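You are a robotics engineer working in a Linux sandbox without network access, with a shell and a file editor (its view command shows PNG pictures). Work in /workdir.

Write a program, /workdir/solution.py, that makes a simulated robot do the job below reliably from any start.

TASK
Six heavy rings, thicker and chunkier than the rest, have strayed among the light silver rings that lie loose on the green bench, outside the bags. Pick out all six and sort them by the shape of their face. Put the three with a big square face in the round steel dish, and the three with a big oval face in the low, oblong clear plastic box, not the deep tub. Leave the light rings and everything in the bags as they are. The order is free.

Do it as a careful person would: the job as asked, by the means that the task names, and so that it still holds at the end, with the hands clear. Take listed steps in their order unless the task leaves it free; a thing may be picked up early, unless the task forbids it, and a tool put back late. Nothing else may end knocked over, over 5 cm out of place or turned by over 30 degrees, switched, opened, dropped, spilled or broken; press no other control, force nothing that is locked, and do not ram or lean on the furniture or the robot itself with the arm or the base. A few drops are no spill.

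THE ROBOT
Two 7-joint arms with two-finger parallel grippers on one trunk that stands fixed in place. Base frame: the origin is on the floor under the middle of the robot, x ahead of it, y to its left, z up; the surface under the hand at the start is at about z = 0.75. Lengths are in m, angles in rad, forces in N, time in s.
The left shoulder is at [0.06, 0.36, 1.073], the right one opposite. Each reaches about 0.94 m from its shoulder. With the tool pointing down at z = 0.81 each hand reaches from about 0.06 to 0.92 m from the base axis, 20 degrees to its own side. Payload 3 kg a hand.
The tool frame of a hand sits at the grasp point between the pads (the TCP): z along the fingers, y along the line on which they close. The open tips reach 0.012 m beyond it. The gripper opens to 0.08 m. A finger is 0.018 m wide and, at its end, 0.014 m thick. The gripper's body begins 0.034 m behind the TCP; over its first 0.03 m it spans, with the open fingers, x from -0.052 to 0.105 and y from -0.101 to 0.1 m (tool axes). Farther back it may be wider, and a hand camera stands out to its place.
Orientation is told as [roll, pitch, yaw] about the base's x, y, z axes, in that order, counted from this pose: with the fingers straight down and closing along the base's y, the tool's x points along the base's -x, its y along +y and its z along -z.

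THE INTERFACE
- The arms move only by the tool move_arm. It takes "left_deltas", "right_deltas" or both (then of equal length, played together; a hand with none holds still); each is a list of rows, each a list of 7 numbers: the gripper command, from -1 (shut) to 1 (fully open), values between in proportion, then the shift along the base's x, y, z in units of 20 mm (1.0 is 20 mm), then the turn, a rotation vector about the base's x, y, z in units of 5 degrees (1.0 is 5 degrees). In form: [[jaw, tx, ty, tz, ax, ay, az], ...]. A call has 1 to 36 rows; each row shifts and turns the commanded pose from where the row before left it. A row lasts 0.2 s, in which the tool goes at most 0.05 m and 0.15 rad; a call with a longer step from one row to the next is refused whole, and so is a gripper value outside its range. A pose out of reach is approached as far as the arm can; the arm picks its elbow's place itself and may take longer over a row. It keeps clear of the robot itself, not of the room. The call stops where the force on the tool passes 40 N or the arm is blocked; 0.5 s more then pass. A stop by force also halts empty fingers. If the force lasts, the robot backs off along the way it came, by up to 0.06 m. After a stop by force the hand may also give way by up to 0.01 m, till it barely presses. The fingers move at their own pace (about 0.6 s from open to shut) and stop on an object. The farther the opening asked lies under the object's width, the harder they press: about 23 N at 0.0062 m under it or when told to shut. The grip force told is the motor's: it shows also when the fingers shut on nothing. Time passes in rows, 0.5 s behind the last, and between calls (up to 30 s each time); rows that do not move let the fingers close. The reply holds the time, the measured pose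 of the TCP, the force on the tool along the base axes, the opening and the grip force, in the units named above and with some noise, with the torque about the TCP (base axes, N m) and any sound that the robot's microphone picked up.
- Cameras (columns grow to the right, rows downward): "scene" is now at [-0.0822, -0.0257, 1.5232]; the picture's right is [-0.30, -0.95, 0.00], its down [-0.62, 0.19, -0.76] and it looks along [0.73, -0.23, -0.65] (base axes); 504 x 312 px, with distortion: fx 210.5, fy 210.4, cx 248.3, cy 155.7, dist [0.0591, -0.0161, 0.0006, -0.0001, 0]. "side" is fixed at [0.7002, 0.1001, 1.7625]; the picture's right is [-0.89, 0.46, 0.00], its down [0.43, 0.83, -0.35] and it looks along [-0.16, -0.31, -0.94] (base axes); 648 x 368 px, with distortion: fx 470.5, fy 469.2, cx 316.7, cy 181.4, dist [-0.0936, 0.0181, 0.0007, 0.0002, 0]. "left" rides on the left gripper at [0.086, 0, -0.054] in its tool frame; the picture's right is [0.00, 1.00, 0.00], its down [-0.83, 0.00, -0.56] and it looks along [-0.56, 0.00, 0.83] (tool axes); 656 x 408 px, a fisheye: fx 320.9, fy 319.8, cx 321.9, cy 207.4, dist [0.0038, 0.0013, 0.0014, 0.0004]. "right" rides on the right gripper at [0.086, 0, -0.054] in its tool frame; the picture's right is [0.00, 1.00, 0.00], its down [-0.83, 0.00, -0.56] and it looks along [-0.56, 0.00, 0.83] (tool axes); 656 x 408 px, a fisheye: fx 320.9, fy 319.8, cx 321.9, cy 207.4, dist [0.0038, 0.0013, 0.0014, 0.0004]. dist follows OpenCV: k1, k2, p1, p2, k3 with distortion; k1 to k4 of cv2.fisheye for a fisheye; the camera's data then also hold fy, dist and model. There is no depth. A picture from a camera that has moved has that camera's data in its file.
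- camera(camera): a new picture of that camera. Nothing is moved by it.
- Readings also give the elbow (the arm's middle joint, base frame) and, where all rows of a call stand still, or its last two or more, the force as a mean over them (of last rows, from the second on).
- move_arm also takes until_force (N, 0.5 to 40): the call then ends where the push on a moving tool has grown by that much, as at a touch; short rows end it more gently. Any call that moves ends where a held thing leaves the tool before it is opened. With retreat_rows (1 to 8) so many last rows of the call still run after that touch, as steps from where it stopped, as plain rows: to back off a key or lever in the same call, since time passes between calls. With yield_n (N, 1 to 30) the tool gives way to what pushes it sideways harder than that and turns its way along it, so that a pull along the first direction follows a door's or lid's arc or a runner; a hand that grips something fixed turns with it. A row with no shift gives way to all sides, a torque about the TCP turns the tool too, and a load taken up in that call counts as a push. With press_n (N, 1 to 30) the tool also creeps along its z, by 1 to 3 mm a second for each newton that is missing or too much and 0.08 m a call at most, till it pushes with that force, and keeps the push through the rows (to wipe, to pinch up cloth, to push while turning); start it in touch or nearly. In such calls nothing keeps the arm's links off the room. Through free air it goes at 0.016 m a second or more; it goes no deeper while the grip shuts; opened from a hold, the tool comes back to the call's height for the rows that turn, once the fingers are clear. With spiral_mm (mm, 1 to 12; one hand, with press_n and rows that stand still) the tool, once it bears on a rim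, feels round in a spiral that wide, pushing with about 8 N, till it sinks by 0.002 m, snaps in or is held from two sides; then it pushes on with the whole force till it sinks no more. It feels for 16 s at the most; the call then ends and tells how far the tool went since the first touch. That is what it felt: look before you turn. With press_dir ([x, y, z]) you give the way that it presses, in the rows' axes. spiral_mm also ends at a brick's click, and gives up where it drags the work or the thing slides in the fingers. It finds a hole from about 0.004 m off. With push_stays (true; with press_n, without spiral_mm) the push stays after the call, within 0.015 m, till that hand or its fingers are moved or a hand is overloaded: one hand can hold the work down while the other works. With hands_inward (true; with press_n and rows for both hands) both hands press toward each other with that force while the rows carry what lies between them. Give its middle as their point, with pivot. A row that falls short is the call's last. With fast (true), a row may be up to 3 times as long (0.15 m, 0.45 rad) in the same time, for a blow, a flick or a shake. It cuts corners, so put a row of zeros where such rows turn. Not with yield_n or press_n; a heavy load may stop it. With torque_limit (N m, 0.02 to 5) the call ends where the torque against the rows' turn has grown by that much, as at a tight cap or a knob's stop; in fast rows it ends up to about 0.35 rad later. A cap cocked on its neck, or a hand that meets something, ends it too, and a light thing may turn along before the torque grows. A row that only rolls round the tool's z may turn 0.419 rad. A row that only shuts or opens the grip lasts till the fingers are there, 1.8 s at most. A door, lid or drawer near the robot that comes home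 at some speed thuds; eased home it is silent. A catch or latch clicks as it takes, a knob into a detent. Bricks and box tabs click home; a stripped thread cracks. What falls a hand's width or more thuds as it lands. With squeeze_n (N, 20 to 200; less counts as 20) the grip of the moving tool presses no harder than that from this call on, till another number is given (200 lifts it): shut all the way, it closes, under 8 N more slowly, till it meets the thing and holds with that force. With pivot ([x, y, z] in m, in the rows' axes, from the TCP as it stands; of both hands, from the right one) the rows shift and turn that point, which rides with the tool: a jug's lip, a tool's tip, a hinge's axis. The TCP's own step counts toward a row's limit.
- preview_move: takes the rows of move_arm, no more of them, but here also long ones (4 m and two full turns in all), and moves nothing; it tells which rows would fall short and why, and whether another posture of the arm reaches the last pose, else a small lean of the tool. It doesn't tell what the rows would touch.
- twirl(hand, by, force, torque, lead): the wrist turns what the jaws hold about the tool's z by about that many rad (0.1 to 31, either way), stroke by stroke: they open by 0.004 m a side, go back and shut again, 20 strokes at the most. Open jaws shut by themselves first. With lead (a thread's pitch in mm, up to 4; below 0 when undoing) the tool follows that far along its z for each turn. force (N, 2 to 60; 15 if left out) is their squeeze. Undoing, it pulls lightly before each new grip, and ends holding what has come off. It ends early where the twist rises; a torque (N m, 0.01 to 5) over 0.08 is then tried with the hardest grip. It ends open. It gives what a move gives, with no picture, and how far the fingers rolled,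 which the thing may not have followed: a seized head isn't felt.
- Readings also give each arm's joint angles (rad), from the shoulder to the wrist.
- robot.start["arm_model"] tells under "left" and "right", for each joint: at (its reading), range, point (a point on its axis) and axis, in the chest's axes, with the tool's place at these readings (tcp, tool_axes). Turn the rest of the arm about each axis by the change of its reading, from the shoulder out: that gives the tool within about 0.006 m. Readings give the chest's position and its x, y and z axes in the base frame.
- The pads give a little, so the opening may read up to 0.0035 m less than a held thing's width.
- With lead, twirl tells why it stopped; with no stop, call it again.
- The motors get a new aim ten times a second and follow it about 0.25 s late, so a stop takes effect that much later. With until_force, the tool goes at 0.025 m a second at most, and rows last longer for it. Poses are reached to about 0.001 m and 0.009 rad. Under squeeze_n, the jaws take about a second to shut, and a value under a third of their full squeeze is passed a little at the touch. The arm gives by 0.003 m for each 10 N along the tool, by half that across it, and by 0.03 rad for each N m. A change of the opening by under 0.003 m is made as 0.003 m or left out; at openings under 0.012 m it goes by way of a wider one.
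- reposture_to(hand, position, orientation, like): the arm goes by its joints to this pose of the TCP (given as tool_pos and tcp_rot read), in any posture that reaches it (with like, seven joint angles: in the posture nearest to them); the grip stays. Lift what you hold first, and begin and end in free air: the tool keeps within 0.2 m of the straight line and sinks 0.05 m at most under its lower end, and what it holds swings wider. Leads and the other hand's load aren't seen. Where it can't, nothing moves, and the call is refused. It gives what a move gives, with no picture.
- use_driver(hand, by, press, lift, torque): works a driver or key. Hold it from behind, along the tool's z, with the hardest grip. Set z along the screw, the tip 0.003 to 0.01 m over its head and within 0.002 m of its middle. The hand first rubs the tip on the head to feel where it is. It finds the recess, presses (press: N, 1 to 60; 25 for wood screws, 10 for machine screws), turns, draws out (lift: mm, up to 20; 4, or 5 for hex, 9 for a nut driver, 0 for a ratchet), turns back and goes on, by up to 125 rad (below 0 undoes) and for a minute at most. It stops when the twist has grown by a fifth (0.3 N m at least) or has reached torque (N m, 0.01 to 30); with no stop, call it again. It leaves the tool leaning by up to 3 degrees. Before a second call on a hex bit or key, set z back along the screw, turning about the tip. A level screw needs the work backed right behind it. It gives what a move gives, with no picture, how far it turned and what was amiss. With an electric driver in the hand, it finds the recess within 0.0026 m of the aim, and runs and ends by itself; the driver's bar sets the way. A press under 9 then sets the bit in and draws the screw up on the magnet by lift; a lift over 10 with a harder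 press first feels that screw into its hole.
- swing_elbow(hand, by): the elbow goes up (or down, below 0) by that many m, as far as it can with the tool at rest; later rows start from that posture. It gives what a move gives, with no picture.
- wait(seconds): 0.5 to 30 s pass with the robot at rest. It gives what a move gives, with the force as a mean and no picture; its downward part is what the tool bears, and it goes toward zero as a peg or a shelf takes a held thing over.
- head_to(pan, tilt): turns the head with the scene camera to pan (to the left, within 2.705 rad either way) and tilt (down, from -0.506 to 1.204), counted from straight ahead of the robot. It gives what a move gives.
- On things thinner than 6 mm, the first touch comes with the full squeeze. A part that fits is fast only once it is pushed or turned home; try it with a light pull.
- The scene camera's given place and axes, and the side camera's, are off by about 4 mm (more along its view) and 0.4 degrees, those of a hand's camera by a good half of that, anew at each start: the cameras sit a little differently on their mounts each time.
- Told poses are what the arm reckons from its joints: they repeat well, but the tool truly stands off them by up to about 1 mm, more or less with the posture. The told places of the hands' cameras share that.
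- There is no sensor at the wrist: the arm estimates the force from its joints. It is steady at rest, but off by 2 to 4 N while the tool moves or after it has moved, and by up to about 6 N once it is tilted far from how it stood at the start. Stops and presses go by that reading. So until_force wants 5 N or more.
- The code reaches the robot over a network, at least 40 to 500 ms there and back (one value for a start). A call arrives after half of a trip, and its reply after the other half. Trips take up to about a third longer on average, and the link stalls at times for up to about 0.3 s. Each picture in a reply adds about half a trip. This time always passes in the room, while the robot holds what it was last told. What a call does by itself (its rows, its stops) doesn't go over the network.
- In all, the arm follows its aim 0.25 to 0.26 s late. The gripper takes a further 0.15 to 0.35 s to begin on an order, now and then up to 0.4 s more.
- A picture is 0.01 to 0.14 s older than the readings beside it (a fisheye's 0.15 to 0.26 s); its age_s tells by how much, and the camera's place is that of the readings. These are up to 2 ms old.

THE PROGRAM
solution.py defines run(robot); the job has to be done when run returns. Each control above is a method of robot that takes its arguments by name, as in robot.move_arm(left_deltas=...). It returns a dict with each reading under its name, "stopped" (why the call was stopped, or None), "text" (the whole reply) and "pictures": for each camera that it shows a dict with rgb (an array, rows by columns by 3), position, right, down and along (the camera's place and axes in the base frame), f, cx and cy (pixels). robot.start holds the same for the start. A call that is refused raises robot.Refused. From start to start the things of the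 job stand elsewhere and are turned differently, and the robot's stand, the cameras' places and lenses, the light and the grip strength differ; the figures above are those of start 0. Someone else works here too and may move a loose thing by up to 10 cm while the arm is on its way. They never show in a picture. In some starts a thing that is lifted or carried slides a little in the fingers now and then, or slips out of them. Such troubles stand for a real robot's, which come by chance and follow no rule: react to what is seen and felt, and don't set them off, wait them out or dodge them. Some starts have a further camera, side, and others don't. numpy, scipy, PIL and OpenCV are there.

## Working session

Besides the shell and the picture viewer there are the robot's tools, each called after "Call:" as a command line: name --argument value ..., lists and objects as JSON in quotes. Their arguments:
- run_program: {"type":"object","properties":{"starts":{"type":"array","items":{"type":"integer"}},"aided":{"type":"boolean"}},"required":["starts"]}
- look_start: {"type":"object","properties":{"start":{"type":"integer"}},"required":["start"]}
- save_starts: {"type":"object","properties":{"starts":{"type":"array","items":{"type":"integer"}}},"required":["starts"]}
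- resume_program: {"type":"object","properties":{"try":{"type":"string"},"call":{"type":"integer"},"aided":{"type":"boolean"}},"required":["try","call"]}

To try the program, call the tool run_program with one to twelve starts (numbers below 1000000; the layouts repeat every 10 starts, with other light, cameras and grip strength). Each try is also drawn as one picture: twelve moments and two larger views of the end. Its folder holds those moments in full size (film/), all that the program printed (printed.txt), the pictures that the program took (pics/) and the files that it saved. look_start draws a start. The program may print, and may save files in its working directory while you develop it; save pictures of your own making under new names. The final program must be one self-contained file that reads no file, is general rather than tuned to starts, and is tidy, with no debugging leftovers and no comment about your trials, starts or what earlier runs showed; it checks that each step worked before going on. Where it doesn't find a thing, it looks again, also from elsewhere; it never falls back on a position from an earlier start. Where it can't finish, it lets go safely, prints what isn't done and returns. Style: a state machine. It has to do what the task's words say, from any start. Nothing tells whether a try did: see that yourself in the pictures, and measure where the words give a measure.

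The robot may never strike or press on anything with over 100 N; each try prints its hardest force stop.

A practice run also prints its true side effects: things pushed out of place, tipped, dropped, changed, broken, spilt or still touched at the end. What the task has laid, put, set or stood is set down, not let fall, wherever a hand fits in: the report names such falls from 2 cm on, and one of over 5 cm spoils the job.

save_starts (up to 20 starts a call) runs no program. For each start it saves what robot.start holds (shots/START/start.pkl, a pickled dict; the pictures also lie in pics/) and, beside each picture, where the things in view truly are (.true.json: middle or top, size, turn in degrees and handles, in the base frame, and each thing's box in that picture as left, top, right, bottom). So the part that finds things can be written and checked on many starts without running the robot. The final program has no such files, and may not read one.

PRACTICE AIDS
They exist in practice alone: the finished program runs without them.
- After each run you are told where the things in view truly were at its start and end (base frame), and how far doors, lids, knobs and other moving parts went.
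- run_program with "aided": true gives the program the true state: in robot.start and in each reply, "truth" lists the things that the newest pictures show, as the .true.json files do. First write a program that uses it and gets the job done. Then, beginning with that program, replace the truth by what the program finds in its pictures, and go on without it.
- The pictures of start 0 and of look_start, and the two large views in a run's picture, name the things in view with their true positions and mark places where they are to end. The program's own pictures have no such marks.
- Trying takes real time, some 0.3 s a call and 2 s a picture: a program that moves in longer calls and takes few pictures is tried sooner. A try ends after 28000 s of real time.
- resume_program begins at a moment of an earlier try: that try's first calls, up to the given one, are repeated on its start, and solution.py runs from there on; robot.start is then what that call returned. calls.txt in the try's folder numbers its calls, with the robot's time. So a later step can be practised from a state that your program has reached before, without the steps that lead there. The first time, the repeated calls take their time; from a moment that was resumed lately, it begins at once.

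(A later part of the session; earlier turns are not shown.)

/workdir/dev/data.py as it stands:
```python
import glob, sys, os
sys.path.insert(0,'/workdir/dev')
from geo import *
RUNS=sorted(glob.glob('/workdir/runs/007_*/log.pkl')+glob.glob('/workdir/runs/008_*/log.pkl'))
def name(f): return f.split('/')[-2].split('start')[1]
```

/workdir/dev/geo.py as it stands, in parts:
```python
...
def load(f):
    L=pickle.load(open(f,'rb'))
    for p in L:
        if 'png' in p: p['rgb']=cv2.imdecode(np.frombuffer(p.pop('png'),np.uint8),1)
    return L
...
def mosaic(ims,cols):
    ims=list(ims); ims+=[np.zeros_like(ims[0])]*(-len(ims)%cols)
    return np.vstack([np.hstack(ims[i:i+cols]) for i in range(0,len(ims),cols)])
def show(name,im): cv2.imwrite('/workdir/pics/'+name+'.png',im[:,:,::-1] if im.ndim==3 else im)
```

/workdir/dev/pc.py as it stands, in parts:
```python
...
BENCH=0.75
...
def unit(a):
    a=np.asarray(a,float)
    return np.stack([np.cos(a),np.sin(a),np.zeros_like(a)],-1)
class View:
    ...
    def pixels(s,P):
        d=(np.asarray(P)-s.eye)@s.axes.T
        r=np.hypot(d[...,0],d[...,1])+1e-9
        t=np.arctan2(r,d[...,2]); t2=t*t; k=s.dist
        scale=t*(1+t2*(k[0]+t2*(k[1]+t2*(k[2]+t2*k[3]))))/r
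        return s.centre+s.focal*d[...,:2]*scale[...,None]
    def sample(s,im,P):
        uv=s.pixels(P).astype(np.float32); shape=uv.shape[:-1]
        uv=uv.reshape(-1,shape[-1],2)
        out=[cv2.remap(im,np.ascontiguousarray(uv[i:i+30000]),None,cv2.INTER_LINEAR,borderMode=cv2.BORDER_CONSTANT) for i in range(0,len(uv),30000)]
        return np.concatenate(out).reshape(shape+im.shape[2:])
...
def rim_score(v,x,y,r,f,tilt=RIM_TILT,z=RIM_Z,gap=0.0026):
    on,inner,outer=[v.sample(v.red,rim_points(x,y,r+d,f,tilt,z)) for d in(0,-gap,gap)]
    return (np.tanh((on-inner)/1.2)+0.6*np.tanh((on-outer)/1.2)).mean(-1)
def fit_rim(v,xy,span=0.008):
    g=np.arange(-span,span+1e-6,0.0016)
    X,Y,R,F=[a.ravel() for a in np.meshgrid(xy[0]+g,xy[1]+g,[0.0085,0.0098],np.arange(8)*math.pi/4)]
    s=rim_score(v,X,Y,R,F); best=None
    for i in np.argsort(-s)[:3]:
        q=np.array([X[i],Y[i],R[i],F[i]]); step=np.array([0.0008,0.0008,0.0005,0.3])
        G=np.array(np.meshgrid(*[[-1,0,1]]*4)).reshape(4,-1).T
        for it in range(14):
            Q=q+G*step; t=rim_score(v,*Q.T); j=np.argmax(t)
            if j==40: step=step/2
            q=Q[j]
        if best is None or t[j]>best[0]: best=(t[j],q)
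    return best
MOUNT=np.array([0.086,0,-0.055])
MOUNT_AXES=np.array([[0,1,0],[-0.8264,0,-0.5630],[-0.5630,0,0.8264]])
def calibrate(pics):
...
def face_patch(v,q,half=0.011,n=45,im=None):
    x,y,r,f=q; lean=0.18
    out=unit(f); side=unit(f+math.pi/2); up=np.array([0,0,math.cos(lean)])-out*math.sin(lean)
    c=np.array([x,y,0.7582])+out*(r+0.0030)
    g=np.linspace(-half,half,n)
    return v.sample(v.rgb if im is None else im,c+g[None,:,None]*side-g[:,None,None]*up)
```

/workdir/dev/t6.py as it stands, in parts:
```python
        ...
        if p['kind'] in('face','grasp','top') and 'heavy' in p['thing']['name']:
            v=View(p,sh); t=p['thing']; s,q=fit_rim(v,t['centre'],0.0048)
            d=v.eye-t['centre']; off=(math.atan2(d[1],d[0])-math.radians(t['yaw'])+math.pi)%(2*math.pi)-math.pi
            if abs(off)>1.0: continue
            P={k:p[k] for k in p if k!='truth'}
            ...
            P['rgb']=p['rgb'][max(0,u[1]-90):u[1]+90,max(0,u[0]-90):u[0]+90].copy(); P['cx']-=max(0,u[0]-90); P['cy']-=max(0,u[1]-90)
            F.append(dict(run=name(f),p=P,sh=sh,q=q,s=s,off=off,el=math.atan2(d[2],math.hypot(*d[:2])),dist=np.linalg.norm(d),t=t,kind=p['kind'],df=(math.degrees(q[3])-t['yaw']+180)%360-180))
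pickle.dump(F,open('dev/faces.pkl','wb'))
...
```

View /workdir/pics/a.png

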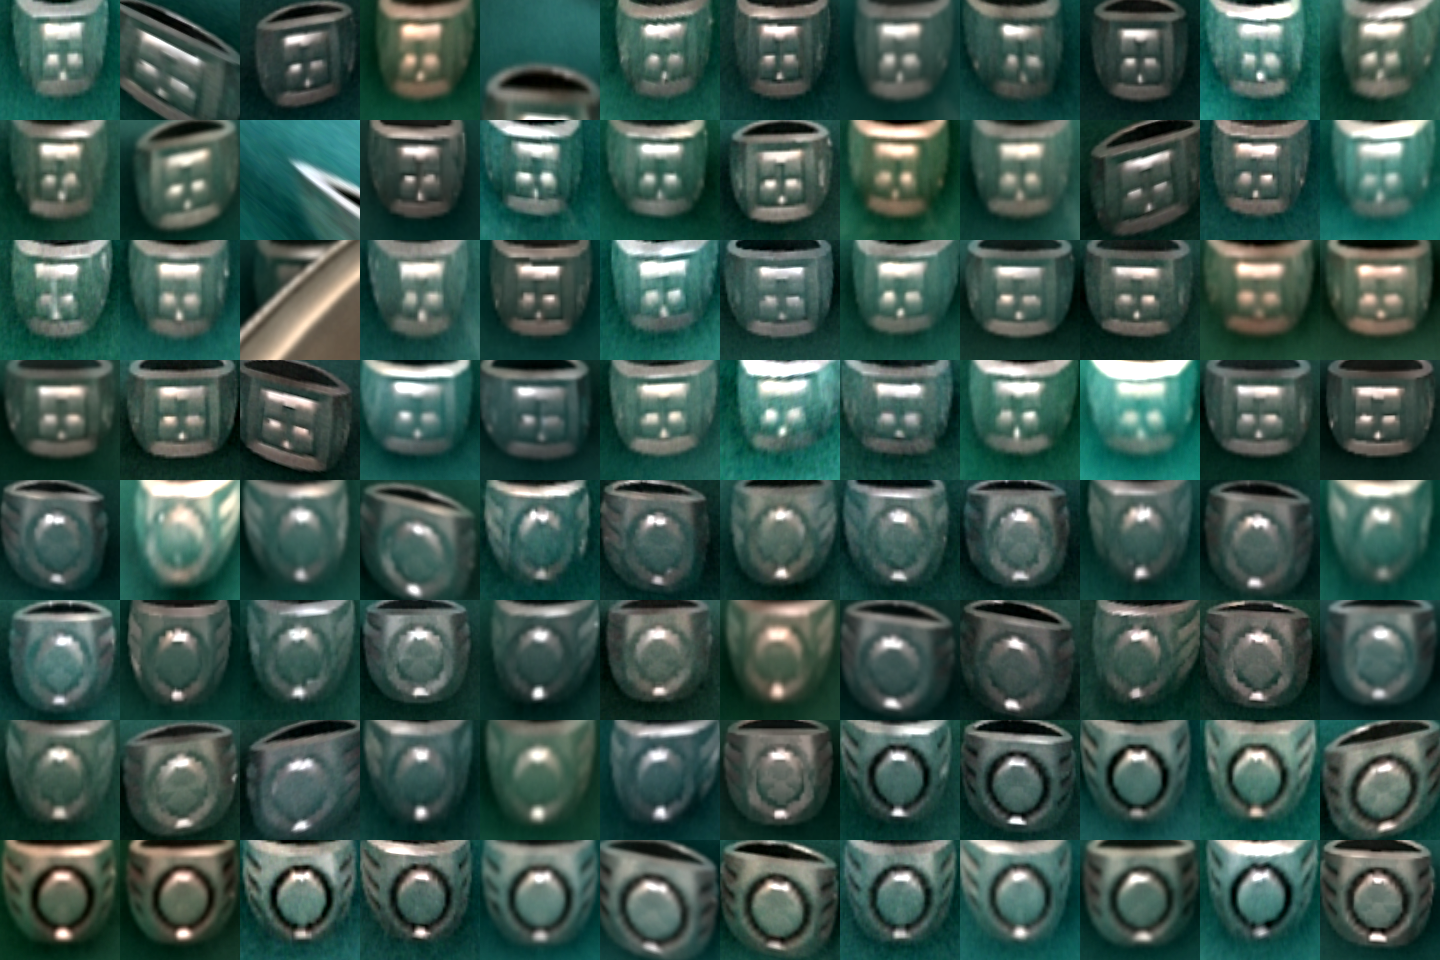

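```bash
cd /workdir && python - <<'E'
import re
s=open('dev/pc.py').read()
a=s.index('def fit_rim'); b=s.index('MOUNT=np')
s=s[:a]+'''def climb(score,q,step,rounds=14):
    G=np.array(np.meshgrid(*[[0,-1,1]]*len(q))).reshape(len(q),-1).T
    step=np.array(step,float)
    for _ in range(rounds):
        Q=q+G*step; t=score(*Q.T); j=np.argmax(t)
        if j==0: step=step/2
        q=Q[j]
    return t[j],q
def fit_rim(v,xy,span=0.008,facing=None,radius=None):
    g=np.arange(-span,span+1e-6,0.0016 if facing is None else 0.001)
    Q=np.array(np.meshgrid(xy[0]+g,xy[1]+g,[0.0085,0.0098] if radius is None else radius,np.arange(8)*math.pi/4 if facing is None else facing)).reshape(4,-1).T
    sc=lambda *q: rim_score(v,*q)
    if facing is not None: sc=lambda x,y,r,f: rim_score(v,x,y,r,f)-0.5*(f-facing)**2-0.05*((r-radius)/0.001)**2
    s=sc(*Q.T)
    return max((climb(sc,Q[i],[0.0008,0.0008,0.0005,0.3]) for i in np.argsort(-s)[:3]),key=lambda b:b[0])
'''+s[b:]
open('dev/pc.py','w').write(s)
s=open('dev/t6.py').read()
s=s.replace("v=View(p,sh); t=p['thing']; s,q=fit_rim(v,t['centre'],0.0048)","""v=View(p,sh); t=p['thing']
            if p['kind']=='top': s,q=fit_rim(v,t['centre'],0.0048); q0=q
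            else: s,q=fit_rim(v,q0,0.004,q0[3],q0[2])""").replace("sh=sh,q=q,","sh=sh,q=q,q0=q0,")
open('dev/t6.py','w').write(s)
E
python dev/t6.py
cat > dev/t8.py <<'E'
import sys,time; sys.path.insert(0,'dev')
from data import *
from pc import *
F=pickle.load(open('dev/faces.pkl','rb'))
def band(a): return cv2.GaussianBlur(a,(0,0),1.2)-cv2.GaussianBlur(a,(0,0),5)
ims=[]
for c in('square','oval'):
  for kind in('face','grasp'):
    G=[f for f in F if c in f['t']['name'] and f['kind']==kind and abs(f['off'])<0.3 and f['s']>0.5]
    A=[band(face_patch(v:=View(f['p'],f['sh']),f['q'],0.014,113,v.red)) for f in G]
    m=np.mean([a[24:-24,24:-24]/a[24:-24,24:-24].std() for a in A],0)
    for it in range(4):
        B=[];S=[]
        for a in A:
            r=cv2.matchTemplate(a[10:-10,10:-10],m.astype(np.float32),cv2.TM_CCOEFF_NORMED); j=np.unravel_index(r.argmax(),r.shape)
            b=a[10+j[0]:10+j[0]+65,10+j[1]:10+j[1]+65]; B.append(b/b.std()); S.append((np.array(j)-14)*0.25)
        m=np.mean(B,0)
    print(c,kind,len(G),np.mean(S,0),np.std(S,0),np.abs(S).max(0))
    im=cv2.resize(np.clip(m*50+110,0,255).astype(np.uint8),(390,390),interpolation=cv2.INTER_CUBIC); im=np.dstack([im]*3)
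    for k in range(-8,9,2):
        for l in range(-8,9,2): cv2.circle(im,(195+k*24,195+l*24),1 if k or l else 3,(255,0,0),-1)
    ims.append(im)
show('a',mosaic(ims,4))
E
python dev/t8.py
```

```text
275 [-8.7882009  -3.57323143 -0.30317184  3.16506977  6.17720123] [0.0439063  0.48324339 0.86638901 1.09672763 1.20179328]
face 168 [0.69 0.82 0.96] [0.099 0.117 0.135]
grasp 77 [0.58 0.63 0.77] [0.1   0.107 0.112]
top 30 [0.94 1.   1.01] [0.165 0.178 0.182]
square face 56 [-0.05803571  0.02232143] [0.52182516 0.41262657] [3.5 1. ]
square grasp 34 [-0.00735294  0.        ] [0.19633868 0.27785947] [0.5 0.5]
oval face 52 [-0.00961538  0.00480769] [0.21349619 0.34141386] [0.5  0.75]
oval grasp 18 [-0.08333333 -0.08333333] [0.2763854  0.30046261] [0.5  0.75]
```

View /workdir/pics/a.png

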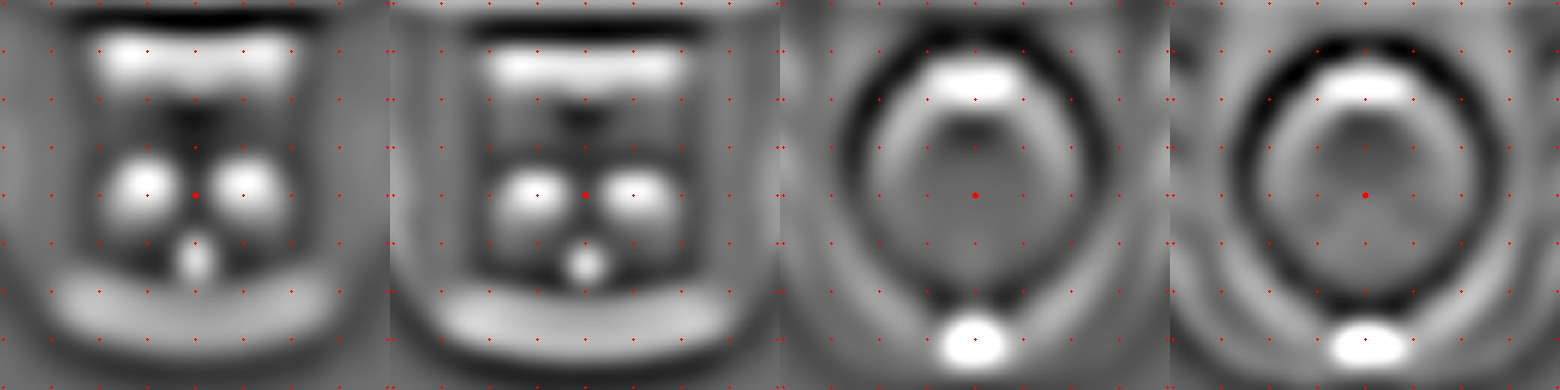

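```bash
cd /workdir && cat >> dev/pc.py <<'E'
FACE_PX=0.25
def band(a): return cv2.GaussianBlur(a,(0,0),1.6)-cv2.GaussianBlur(a,(0,0),6)
def face_pattern(shape,scale):
    g=np.arange(-30,31)*FACE_PX/scale; x,y=np.meshgrid(g,-g)
    def patch(cx,cy,w,h): return np.exp(-(((np.abs(x)-cx)/w)**4+((y-cy)/h)**2))
    def arc(a,b): return np.exp(-((np.hypot(x/a,(y-1.1)/b)-1)*a/0.6)**2)
    if shape=='square':
        t=patch(0,5.6,3.9,1.0)+patch(2.1,0.2,1.3,1.1)+0.6*patch(0,-2.7,0.8,0.9)+0.5*patch(0,-5.2,5.5,1.1)
    else:
        t=patch(0,4.6,1.8,0.8)+1.2*patch(0,-6.2,1.3,0.9)-0.3*arc(5.1,5.4)+0.25*arc(3.9,4)*(y>0)+0.25*arc(6.2,6.6)*(y<-1)
    return band(t.astype(np.float32))
PATTERNS={s:[face_pattern(s,k) for k in(0.92,1,1.08)] for s in('square','oval')}
def face_match(v,q):
    a=band(face_patch(v,q,0.012,97,v.red))[10:-10,10:-10]
    return {s:max(float(cv2.matchTemplate(a,t,cv2.TM_CCOEFF_NORMED).max()) for t in T) for s,T in PATTERNS.items()}
E
cat > dev/t9.py <<'E'
import sys,time; sys.path.insert(0,'dev')
from data import *
from pc import *
F=pickle.load(open('dev/faces.pkl','rb'))
R=[]
for f in F:
    m=face_match(View(f['p'],f['sh']),f['q']); c='square' if 'square' in f['t']['name'] else 'oval'; o='oval' if c=='square' else 'square'
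    R.append((c,f['kind'],abs(f['off']),m[c],m[o],f['s'],f['run']))
for c in('square','oval'):
  for k in('face','grasp','top'):
    for lo,hi in((0,0.2),(0.2,0.4),(0.4,0.6),(0.6,1)):
        G=np.array([r[3:6] for r in R if r[0]==c and r[1]==k and lo<=r[2]<hi])
        if len(G): print(c,k,lo,len(G),'right',np.round(np.percentile(G[:,0],[0,10,50]),2),'wrong',np.round(np.percentile(G[:,1],[50,100]),2),'margin',np.round(np.sort(G[:,0]-G[:,1])[:3],2))
print([r for r in R if r[3]-r[4]<0.1 and r[1]!='top'])
E
python dev/t9.py
```

```text
square face 0 43 right [0.19 0.79 0.84] wrong [0.39 0.47] margin [-0.01  0.34  0.36]
square face 0.2 24 right [0.22 0.78 0.82] wrong [0.37 0.49] margin [0.06 0.35 0.37]
square face 0.4 17 right [0.71 0.73 0.79] wrong [0.37 0.44] margin [0.36 0.37 0.4 ]
square grasp 0 35 right [0.78 0.81 0.83] wrong [0.42 0.48] margin [0.35 0.36 0.37]
square grasp 0.2 1 right [0.75 0.75 0.75] wrong [0.34 0.34] margin [0.41]
square grasp 0.4 1 right [0.16 0.16 0.16] wrong [0.18 0.18] margin [-0.02]
square grasp 0.6 3 right [0.6  0.62 0.68] wrong [0.46 0.46] margin [0.17 0.22 0.26]
square top 0 3 right [0.68 0.69 0.73] wrong [0.3  0.32] margin [0.43 0.45 0.46]
square top 0.2 5 right [0.6  0.62 0.69] wrong [0.23 0.25] margin [0.35 0.44 0.47]
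square top 0.4 4 right [0.55 0.55 0.56] wrong [0.24 0.25] margin [0.31 0.34 0.36]
square top 0.6 6 right [0.19 0.35 0.52] wrong [0.18 0.31] margin [0.07 0.32 0.34]
oval face 0 42 right [0.62 0.69 0.77] wrong [0.41 0.46] margin [0.21 0.24 0.25]
oval face 0.2 30 right [0.47 0.66 0.77] wrong [0.42 0.46] margin [0.2  0.22 0.24]
oval face 0.4 12 right [0.59 0.6  0.72] wrong [0.42 0.48] margin [0.19 0.19 0.22]
oval grasp 0 28 right [0.7  0.71 0.77] wrong [0.39 0.44] margin [0.33 0.33 0.34]
oval grasp 0.2 6 right [0.53 0.58 0.78] wrong [0.39 0.43] margin [0.24 0.24 0.32]
oval grasp 0.6 3 right [0.61 0.61 0.63] wrong [0.4  0.42] margin [0.21 0.25 0.25]
oval top 0 1 right [0.53 0.53 0.53] wrong [0.36 0.36] margin [0.17]
oval top 0.2 4 right [0.5  0.53 0.61] wrong [0.4  0.47] margin [0.16 0.18 0.19]
oval top 0.4 2 right [0.6  0.61 0.64] wrong [0.44 0.44] margin [0.16 0.24]
oval top 0.6 5 right [0.35 0.4  0.49] wrong [0.38 0.47] margin [0.04 0.09 0.1 ]
[('square', 'face', 0.38518481212577615, 0.22191700339317322, 0.1663333922624588, np.float64(1.0207691383361817), '29'), ('square', 'face', 0.12972200092770203, 0.18502794206142426, 0.19720140099525452, np.float64(0.8426072120666503), '29'), ('square', 'grasp', 0.575454692147936, 0.15820986032485962, 0.1761874407529831, np.float64(0.04390629678964615), '29')]
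```

```bash
cd /workdir && cat > dev/t10.py <<'E'
import sys,time; sys.path.insert(0,'dev')
from data import *
from pc import *
ims=[]
for f in [RUNS[i] for i in(3,5,9,11)]:
    L=load(f)
    for p in (L[1],L[3],L[11]):
        v=View(p); c=cv2.GaussianBlur(v.log[...,0]-v.log[...,1],(0,0),1.0)
        b=np.median(c[30:280,100:550])
        print(name(f),round(b,2),np.round(np.percentile(c[30:280,100:550],[5,25,75]),2))
        im=cv2.applyColorMap(np.clip((c-b+0.3)*220,0,255).astype(np.uint8),cv2.COLORMAP_TURBO)[:,:,::-1]
        ims.append(cv2.resize(im,None,fx=0.75,fy=0.75,interpolation=cv2.INTER_AREA))
show('a',mosaic(ims,3))
E
python dev/t10.py
```

```text
21 -0.46 [-0.59 -0.52 -0.26]
21 -0.5 [-0.62 -0.54 -0.46]
21 -0.37 [-0.6  -0.49 -0.01]
23 -0.58 [-0.71 -0.62 -0.53]
23 -0.54 [-0.69 -0.6  -0.46]
23 0.03 [-0.67 -0.55  0.05]
27 -0.6 [-0.73 -0.65 -0.54]
27 -0.6 [-0.74 -0.65 -0.54]
27 0.0 [-0.68 -0.57  0.02]
29 -0.57 [-0.71 -0.63 -0.35]
29 -0.58 [-0.7  -0.62 -0.51]
29 -0.42 [-0.71 -0.61 -0.09]
```

View /workdir/pics/a.png

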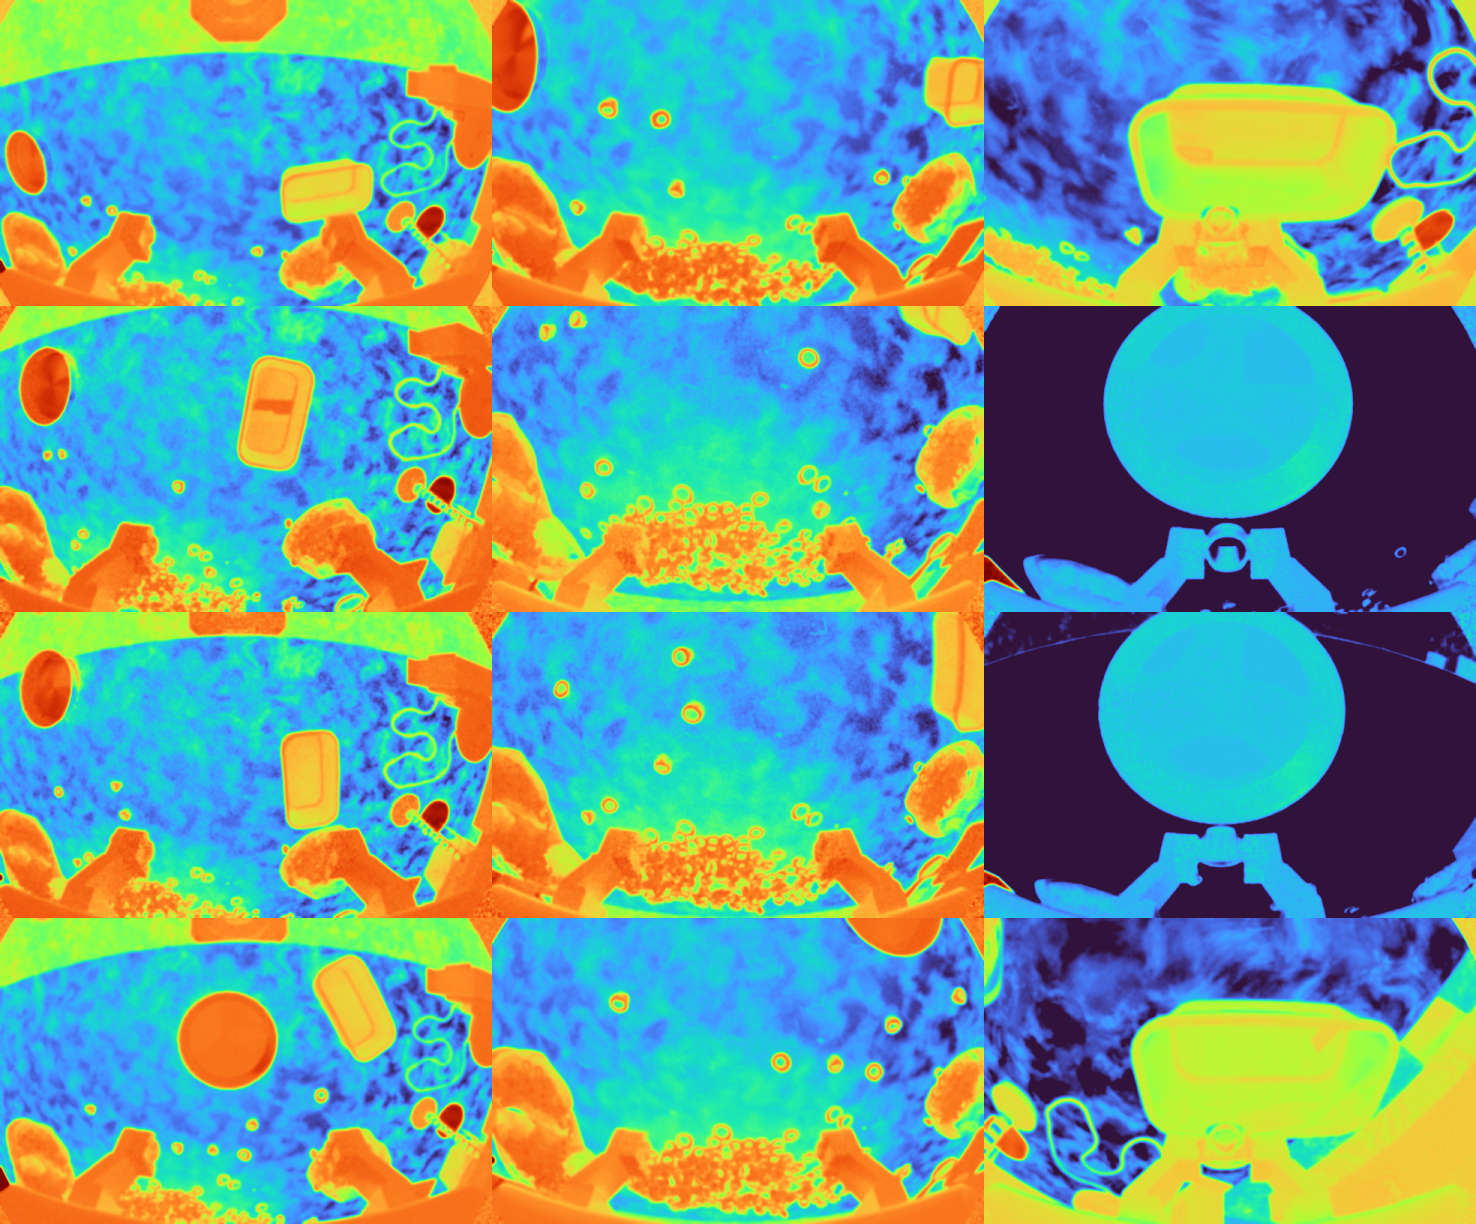

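```bash
cd /workdir && cat >> dev/pc.py <<'E'
def prepare(v,bench,open_hand=True):
    h,w=v.red.shape; u,r=np.meshgrid(np.arange(w)-v.centre[0],np.arange(h)-v.centre[1])
    v.seen=(((r<72)|(open_hand&(np.abs(u)<88)&(r<170)))&(np.hypot(u,r)<335)).astype(np.float32)
    v.seen[[0,1,-1]]=0
    c=cv2.GaussianBlur(v.log[...,0]-v.log[...,1],(0,0),0.8)
    v.thing=np.clip((c-bench-0.16)/0.2,0,1)
    v.green=np.ascontiguousarray(v.log[...,1])
    return v
def bench_tint(views): return float(np.median([(v.log[20:280,100:550,0]-v.log[20:280,100:550,1]) for v in views]))
AREA=((0.2,1.0),(-0.75,0.5))
def grid(z,step):
    x=np.arange(*AREA[0],step); y=np.arange(*AREA[1],step)
    X,Y=np.meshgrid(x,y,indexing='ij'); return np.stack([X,Y,np.full_like(X,z)],-1)
class Vessel:
    def __init__(s,name,half,corner,rim,floor):
        s.name=name; s.half=np.array(half); s.corner=corner; s.rim=rim; s.floor=floor; s.pose=None
        a=np.linspace(0,2*math.pi,64,endpoint=False); d=unit(a)[:,:2]
        r=np.linspace(0.02,0.11,901)
        P=d[:,None]*r[:,None]; s.outline=d*r[np.abs(s.local_distance(P)).argmin(1)][:,None]
        n=s.outline-np.clip(s.outline,corner-s.half,s.half-corner); s.normal=n/np.linalg.norm(n,axis=1,keepdims=True)
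    def local_distance(s,P):
        q=np.abs(P)-(s.half-s.corner)
        return np.linalg.norm(np.maximum(q,0),axis=-1)+np.minimum(q.max(-1),0)-s.corner
    def points(s,x,y,a,out):
        x,y,a=[np.asarray(t,float)[...,None] for t in(x,y,a)]
        u,w=(s.outline+out*s.normal).T
        X=x+u*np.cos(a)-w*np.sin(a); Y=y+u*np.sin(a)+w*np.cos(a)
        return np.stack([X,Y,np.full_like(X,s.rim)],-1)
    def score(s,v,x,y,a,ridge):
        P=[s.points(x,y,a,o) for o in(-0.0065,-0.002,0.0025)]
        seen=v.sample(v.seen,P[2])
        i,on,o=[v.sample(v.red,p) for p in P]
        edge=v.sample(v.thing,s.points(x,y,a,-0.003))-v.sample(v.thing,s.points(x,y,a,0.003))
        t=(1-ridge)*edge+ridge*np.tanh((on-np.maximum(i,o))/0.15)
        return (t*seen).sum(-1)/np.maximum(seen.sum(-1),40)
    def guesses(s,v,step=0.003):
        G=grid(s.rim-0.006,step); seen=v.sample(v.seen,G); m=(v.sample(v.thing,G)-0.5)*seen
        g=np.arange(-36,37)*step; P=np.stack(np.meshgrid(g,g,indexing='ij'),-1); out=[]
        for a in (np.arange(18)*math.pi/18 if s.half[0]!=s.half[1] else [0.]):
            D=s.local_distance(P@np.array([[math.cos(a),-math.sin(a)],[math.sin(a),math.cos(a)]]))
            inside,rim,outside=D<-0.012,(D>-0.012)&(D<-0.002),(D>0.004)&(D<0.014)
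            k=0.4*inside/inside.sum()+0.6*rim/rim.sum()-outside/outside.sum()
            r=cv2.filter2D(m,-1,k.astype(np.float32),borderType=cv2.BORDER_CONSTANT); j=np.unravel_index(r.argmax(),r.shape)
            out.append((float(r[j]),np.array([*G[j][:2],a])))
        return max(out,key=lambda o:o[0])
    def fit(s,v):
        c,q=s.guesses(v); ridge=0.7 if s.half[0]!=s.half[1] else 0.
        g=np.arange(-6,7)*0.0025
        Q=np.array(np.meshgrid(q[0]+g,q[1]+g,q[2]+(np.arange(-4,5)*0.05 if ridge else 0))).reshape(3,-1).T
        sc=lambda *q:s.score(v,*q,ridge)
        t,q=climb(sc,Q[np.argmax(sc(*Q.T))],[0.0015,0.0015,0.025 if ridge else 0],8)
        return c,t,q
DISH=Vessel('dish',(0.075,0.075),0.075,0.792,0.764)
BOX=Vessel('box',(0.081,0.045),0.022,0.811,0.754)
E
cat > dev/t11.py <<'E'
import sys,time; sys.path.insert(0,'dev')
from data import *
from pc import *
R=[]; ims=[]
for f in RUNS:
    L=load(f); S=[p for p in L if p['kind']=='survey']; sh=calibrate(S); b=bench_tint([View(p) for p in S]); K={}
    for p in L:
        for t in p['truth']:
            if 'dish' in t['name']: K['dish']=t
            if 'ring box' in t['name']: K['box']=t
    K={}
    for p in L[:2][::-1]+L:
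        for t in p['truth']:
            if 'dish' in t['name']: K['dish']=t
            if 'ring box' in t['name']: K['box']=t
        if len(K)<2 or p['kind'] not in('survey','cont','placed'): continue
        v=prepare(View(p,sh),b,p['kind']=='survey')
        for V in(DISH,BOX):
            t0=time.time(); c,s,q=V.fit(v); t=K[V.name]
            vis=v.sample(v.seen,V.points(*t['centre'][:2],math.radians(t['yaw']),0)).mean()
            e=(q[:2]-t['centre'][:2])*1000; da=(math.degrees(q[2])-t['yaw']+90)%180-90
            R.append((name(f),V.name,p['kind'],vis,c,s,np.hypot(*e),da if V is BOX else 0))
            if V is BOX and p['kind']=='cont' and 'box' in p['thing']['name'] and len(ims)<6 and len(R)%3==0:
                im=p['rgb'].copy()
                for a in v.pixels(V.points(*q,0)): cv2.circle(im,tuple(int(round(x)) for x in a),1,(255,0,0),-1)
                ims.append(im[:340,80:580])
print(time.time()-t0)
pickle.dump(R,open('dev/ves.pkl','wb')); show('a',mosaic(ims,3))
for n in('dish','box'):
  for k in('survey','cont','placed'):
    G=np.array([r[3:] for r in R if r[1]==n and r[2]==k]); ok=G[:,3]<12; full=G[:,0]>0.9
    pc=lambda a,q:np.round(np.percentile(a,q),2) if len(a) else None
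    print(n,k,len(G),'full',full.sum(),'full&bad',(full&~ok).sum(),'| good coarse',pc(G[ok&full,1],[0,50]),'fine',pc(G[ok&full,2],[0,50]),'err',pc(G[ok&full,3],[50,90,100]),'ang',pc(abs(G[ok&full,4]),[50,100]),'| bad coarse',pc(G[~ok,1],[90,100]),'fine',pc(G[~ok,2],[90,100]))
E
time python dev/t11.py
```

```text
0.1621544361114502
dish survey 98 full 54 full&bad 0 | good coarse [0.75 0.96] fine [0.59 0.85] err [2.27 4.12 7.89] ang [0. 0.] | bad coarse [0.61 0.66] fine [0.52 0.56]
dish cont 84 full 0 full&bad 0 | good coarse None fine None err None ang None | bad coarse [0.44 0.53] fine [0.45 0.59]
dish placed 84 full 0 full&bad 0 | good coarse None fine None err None ang None | bad coarse [0.44 0.53] fine [0.44 0.61]
box survey 98 full 43 full&bad 2 | good coarse [0.59 0.91] fine [-0.02  0.49] err [ 2.23  8.21 11.9 ] ang [0.4  1.76] | bad coarse [0.59 0.76] fine [0.13 0.49]
box cont 84 full 0 full&bad 0 | good coarse None fine None err None ang None | bad coarse [0.56 0.57] fine [0.11 0.22]
box placed 84 full 0 full&bad 0 | good coarse None fine None err None ang None | bad coarse [0.56 0.57] fine [0.1 0.2]
real	0m53.727s
user	0m54.102s
sys	0m0.375s
```

View /workdir/pics/a.png

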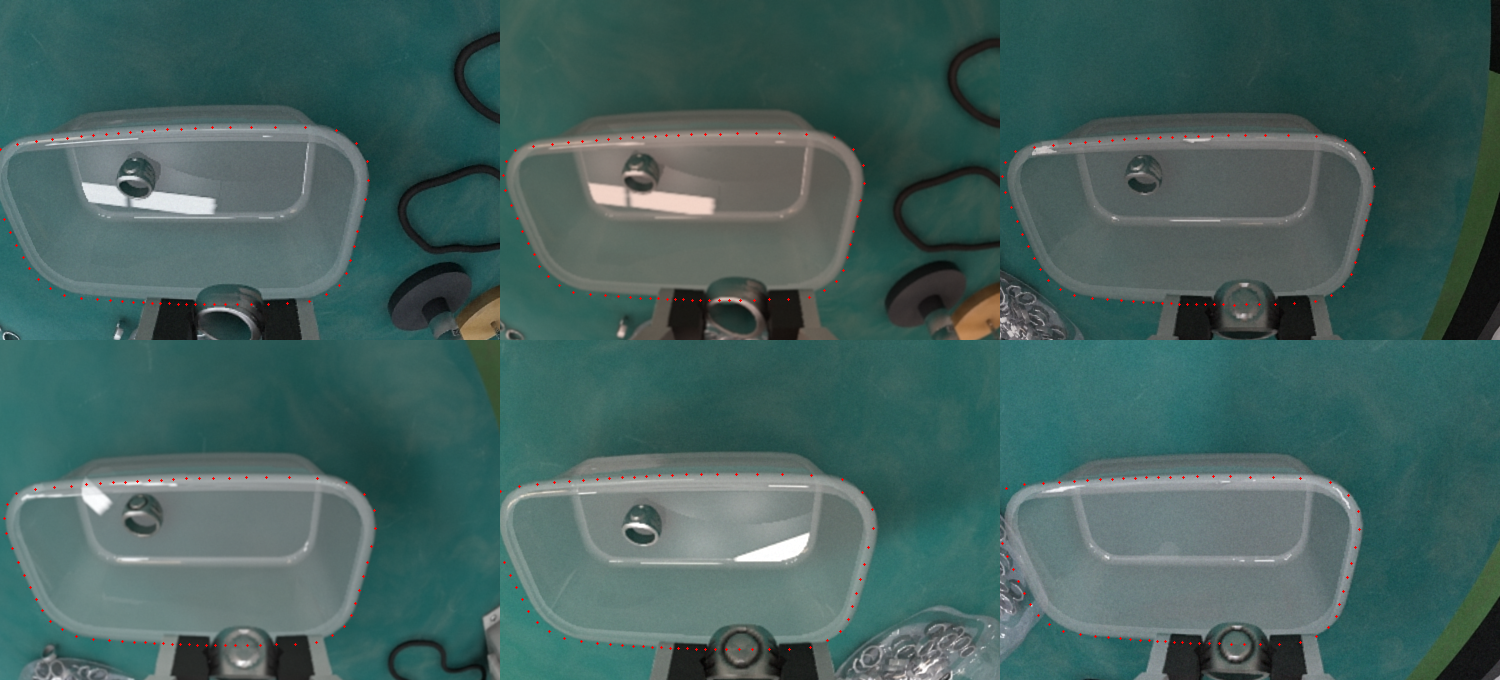

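```bash
cd /workdir && python - <<'E'
s=open('dev/pc.py').read()
a=s.index('def prepare')
s=s[:a]+'''def prepare(v,bench,opening=0.08):
    h,w=v.red.shape; u,r=np.meshgrid(np.abs(np.arange(w)-v.centre[0]),np.arange(h)-v.centre[1])
    below=r-72
    beside=(u>1480*opening+57+below)&(below<80)
    between=(u<1480*opening-30)&(below<95)&(opening>0.035)
    v.seen=(((below<0)|beside|between)&(np.hypot(u,r)<335)).astype(np.float32)
    v.seen[[0,1,-1]]=0
    c=cv2.GaussianBlur(v.log[...,0]-v.log[...,1],(0,0),0.8)
    v.tint=c-bench
    v.thing=np.clip((c-bench-0.14)/0.2,0,1)
    v.green=np.ascontiguousarray(v.log[...,1])
    return v
def bench_tint(views): return float(np.median([(v.log[20:280,100:550,0]-v.log[20:280,100:550,1]) for v in views]))
AREA=((0.2,1.0),(-0.75,0.5))
def grid(z,step):
    x=np.arange(*AREA[0],step); y=np.arange(*AREA[1],step)
    X,Y=np.meshgrid(x,y,indexing='ij'); return np.stack([X,Y,np.full_like(X,z)],-1)
def turn(P,a):
    c,s=np.cos(a),np.sin(a)
    return np.stack([P[...,0]*c-P[...,1]*s,P[...,0]*s+P[...,1]*c],-1)
class Vessel:
    def __init__(s,name,half,corner,rim,floor,taper):
        s.name=name; s.half=np.array(half); s.corner=corner; s.rim=rim; s.floor=floor; s.taper=taper; s.pose=None; s.round=half[0]==half[1]
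        d=unit(np.linspace(0,2*math.pi,72,endpoint=False))[:,:2]
        r=np.linspace(0.02,0.11,901)
        s.outline=d*r[np.abs(s.local_distance(d[:,None]*r[:,None])).argmin(1)][:,None]
        n=s.outline-np.clip(s.outline,corner-s.half,s.half-corner); s.normal=n/np.linalg.norm(n,axis=1,keepdims=True)
    def local_distance(s,P):
        q=np.abs(P)-(s.half-s.corner)
        return np.linalg.norm(np.maximum(q,0),axis=-1)+np.minimum(q.max(-1),0)-s.corner
    def silhouette(s,v,x,y,a):
        c=np.stack([x,y],-1)[...,None,:]; a=np.asarray(a)[...,None]
        n=turn(s.normal,a); rim=c+turn(s.outline,a)
        if not s.round:
            foot=v.eye[:2]+(rim-s.taper*n-v.eye[:2])*(v.eye[2]-s.rim)/(v.eye[2]-BENCH)
            rim=np.where(((foot-rim)*n).sum(-1,keepdims=True)>0,foot,rim)
        return rim,n
    def score(s,v,x,y,a):
        p,n=s.silhouette(v,x,y,a)
        def at(im,out):
            q=p+out*n; return v.sample(im,np.concatenate([q,np.full_like(q[...,:1],s.rim)],-1))
        seen=at(v.seen,0.003)
        t=(at(v.thing,-0.002)+at(v.thing,-0.005)-at(v.thing,0.002)-at(v.thing,0.005))/2
        return (t*seen).sum(-1)/np.maximum(seen.sum(-1),48)
    def guesses(s,v,step=0.003):
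        G=grid(s.rim-0.006,step); seen=v.sample(v.seen,G); m=(v.sample(v.thing,G)-0.5)*seen
        g=np.arange(-36,37)*step; P=np.stack(np.meshgrid(g,g,indexing='ij'),-1); out=[]
        for a in ([0.] if s.round else np.arange(18)*math.pi/18):
            D=s.local_distance(turn(P,-a))
            inside,rim,outside=D<-0.012,(D>-0.012)&(D<-0.002),(D>0.004)&(D<0.014)
            k=0.4*inside/inside.sum()+0.6*rim/rim.sum()-outside/outside.sum()
            r=cv2.filter2D(m,-1,k.astype(np.float32),borderType=cv2.BORDER_CONSTANT); j=np.unravel_index(r.argmax(),r.shape)
            out.append((float(r[j]),np.array([*G[j][:2],a])))
        return max(out,key=lambda o:o[0])
    def refine(s,v,q):
        g=np.arange(-6,7)*0.003
        Q=np.array(np.meshgrid(q[0]+g,q[1]+g,q[2]+(0 if s.round else np.arange(-3,4)*0.06))).reshape(3,-1).T
        sc=lambda *q:s.score(v,*q)
        return climb(sc,Q[np.argmax(sc(*Q.T))],[0.0015,0.0015,0 if s.round else 0.03],8)
    def fit(s,v):
        c,q=s.guesses(v)
        return c,*s.refine(v,q)
DISH=Vessel('dish',(0.074,0.074),0.074,0.791,0.764,0.02)
BOX=Vessel('box',(0.079,0.044),0.022,0.809,0.754,0.014)
'''
open('dev/pc.py','w').write(s)
E
cat > dev/t12.py <<'E'
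import sys,time; sys.path.insert(0,'dev')
from data import *
from pc import *
V={'dish':[],'box':[]}
for f in RUNS[::2]:
    L=load(f); S=[p for p in L if p['kind']=='survey']; sh=calibrate(S); b=bench_tint([View(p) for p in S])
    for p in L[:2]+[p for p in L if p['kind']=='cont'][:4]:
        v=None
        for t in p['truth']:
            n='dish' if 'dish' in t['name'] else 'box' if 'ring box' in t['name'] else None
            if n:
                v=v or prepare(View(p,sh),b,p['w']); q=np.array([*t['centre'][:2],math.radians(t['yaw'])])
                s,q2={'dish':DISH,'box':BOX}[n].refine(v,q)
                if s>0.5 and np.hypot(*(q2-q)[:2])<0.01: V[n].append((v,q)); v.log=v.rgb=v.red=v.green=None
def tot(W,L):
    return np.mean([climb(lambda *q:W.score(v,*q),q,[0.001,0.001,0 if W.round else 0.01],5)[0] for v,q in L])
print({k:len(V[k]) for k in V})
for r in(0.072,0.073,0.074,0.075,0.076): print(r,[round(float(tot(Vessel('d',(r,r),r,z,0,0),V['dish'])),3) for z in(0.788,0.790,0.792,0.794)])
x=np.array([0.079,0.044,0.022,0.809,0.014])
mk=lambda x:Vessel('b',x[:2],x[2],x[3],0,x[4])
best=tot(mk(x),V['box'])
for it in range(4):
    for i in range(5):
        for d in(-0.001,0.001):
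            y=x.copy(); y[i]+=d*(2 if i==2 else 1); t=tot(mk(y),V['box'])
            if t>best: best,x=t,y; break
    print(x,best)
E
time python dev/t12.py
```

```text
{'dish': 29, 'box': 27}
0.072 [0.438, 0.454, 0.508, 0.627]
0.073 [0.482, 0.519, 0.633, 0.754]
0.074 [0.546, 0.649, 0.771, 0.842]
0.075 [0.666, 0.785, 0.886, 0.904]
0.076 [0.8, 0.919, 0.94, 0.894]
[0.08  0.045 0.024 0.81  0.013] 0.8557529
[0.081 0.045 0.026 0.81  0.012] 0.87219703
[0.081 0.045 0.026 0.81  0.012] 0.87219703
[0.081 0.045 0.026 0.81  0.012] 0.87219703
real	0m11.034s
user	0m10.946s
sys	0m0.256s
```

```bash
cd /workdir && sed -i "s/^DISH=.*/DISH=Vessel('dish',(0.076,0.076),0.076,0.7915,0.764,0.02)/; s/^BOX=.*/BOX=Vessel('box',(0.081,0.045),0.026,0.810,0.754,0.012)/" dev/pc.py && python - <<'E'
s=open('dev/t11.py').read()
s=s.replace("p['kind']=='survey')\n        for V","p['w'])\n        for V")
s=s.replace("vis=v.sample(v.seen,V.points(*t['centre'][:2],math.radians(t['yaw']),0)).mean()","sil=lambda q:np.c_[V.silhouette(v,*q)[0],np.full(72,V.rim)]; vis=v.sample(v.seen,sil([*t['centre'][:2],math.radians(t['yaw'])])).mean()")
s=s.replace("v.pixels(V.points(*q,0))","v.pixels(sil(q))").replace("G[:,0]>0.9","G[:,0]>0.65")
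open('dev/t11.py','w').write(s)
E
time python dev/t11.py; python - <<'E'
import pickle,numpy as np
R=pickle.load(open('/workdir/dev/ves.pkl','rb'))
for r in R:
    if (r[6]>6 and r[5]>0.5) or (r[3]>0.65 and r[5]<0.6): print(r[:3],np.round(r[3:],2))
E
```

```text
0.15309524536132812
dish survey 98 full 56 full&bad 0 | good coarse [0.72 0.96] fine [0.62 0.87] err [2.55 4.29 7.36] ang [0. 0.] | bad coarse [0.63 0.66] fine [0.49 0.54]
dish cont 84 full 42 full&bad 0 | good coarse [0.61 0.75] fine [0.84 1.  ] err [1.6 2.6 3.3] ang [0. 0.] | bad coarse [0.53 0.61] fine [0.48 0.53]
dish placed 84 full 42 full&bad 0 | good coarse [0.58 0.73] fine [0.84 1.  ] err [1.45 2.59 2.91] ang [0. 0.] | bad coarse [0.5  0.61] fine [0.46 0.51]
box survey 98 full 54 full&bad 2 | good coarse [0.58 0.84] fine [0.75 0.93] err [2.73 5.97 9.06] ang [0.34 1.5 ] | bad coarse [0.58 0.61] fine [0.47 0.51]
box cont 84 full 44 full&bad 2 | good coarse [0.54 0.74] fine [0.69 1.  ] err [2.23 3.4  4.  ] ang [0.44 2.56] | bad coarse [0.58 0.59] fine [0.41 0.45]
box placed 84 full 44 full&bad 2 | good coarse [0.55 0.73] fine [0.7 1. ] err [2.31 3.31 4.33] ang [0.77 2.78] | bad coarse [0.58 0.58] fine [0.42 0.45]
('3', 'dish', 'cont') [0.0000e+00 5.2000e-01 5.1000e-01 5.7902e+02 0.0000e+00]
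('20', 'box', 'survey') [ 1.    0.69  0.88  6.93 -0.07]
('20', 'box', 'survey') [ 1.    0.69  0.88  6.93 -0.07]
('22', 'dish', 'survey') [1.   0.98 0.88 7.36 0.  ]
('22', 'box', 'survey') [1.   0.68 0.85 9.06 0.12]
('22', 'box', 'survey') [1.   0.68 0.85 9.06 0.12]
('22', 'dish', 'survey') [1.   0.98 0.88 7.36 0.  ]
('23', 'dish', 'survey') [0.0000e+00 5.6000e-01 5.0000e-01 6.0883e+02 0.0000e+00]
('23', 'dish', 'cont') [0.000e+00 5.300e-01 5.300e-01 5.782e+02 0.000e+00]
('23', 'dish', 'placed') [0.0000e+00 5.0000e-01 5.1000e-01 5.7707e+02 0.0000e+00]
('27', 'box', 'survey') [ 1.    0.61  0.4  51.18 84.15]
('27', 'box', 'survey') [ 1.    0.61  0.4  51.18 84.15]
('27', 'dish', 'placed') [0.0000e+00 6.1000e-01 5.1000e-01 6.2691e+02 0.0000e+00]
('28', 'box', 'survey') [ 1.    0.66  0.86  6.11 -0.14]
('28', 'box', 'survey') [ 1.    0.66  0.86  6.11 -0.14]
('28', 'dish', 'survey') [0.000e+00 5.000e-01 5.400e-01 7.337e+02 0.000e+00]
('28', 'box', 'survey') [  0.47   0.53   0.51 296.41 -82.5 ]
('28', 'dish', 'survey') [0.0000e+00 6.2000e-01 5.1000e-01 7.1172e+02 0.0000e+00]
('29', 'dish', 'survey') [  0.49   0.5    0.53 332.05   0.  ]
('29', 'box', 'cont') [ 0.79  0.52  0.36 29.2  39.69]
('29', 'box', 'placed') [ 0.79  0.52  0.37 28.76 39.59]
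('29', 'box', 'cont') [  0.82   0.56   0.45 206.44  87.86]
('29', 'box', 'placed') [  0.81   0.56   0.45 205.52 -86.87]
real	0m52.140s
user	0m52.560s
sys	0m0.334s
```

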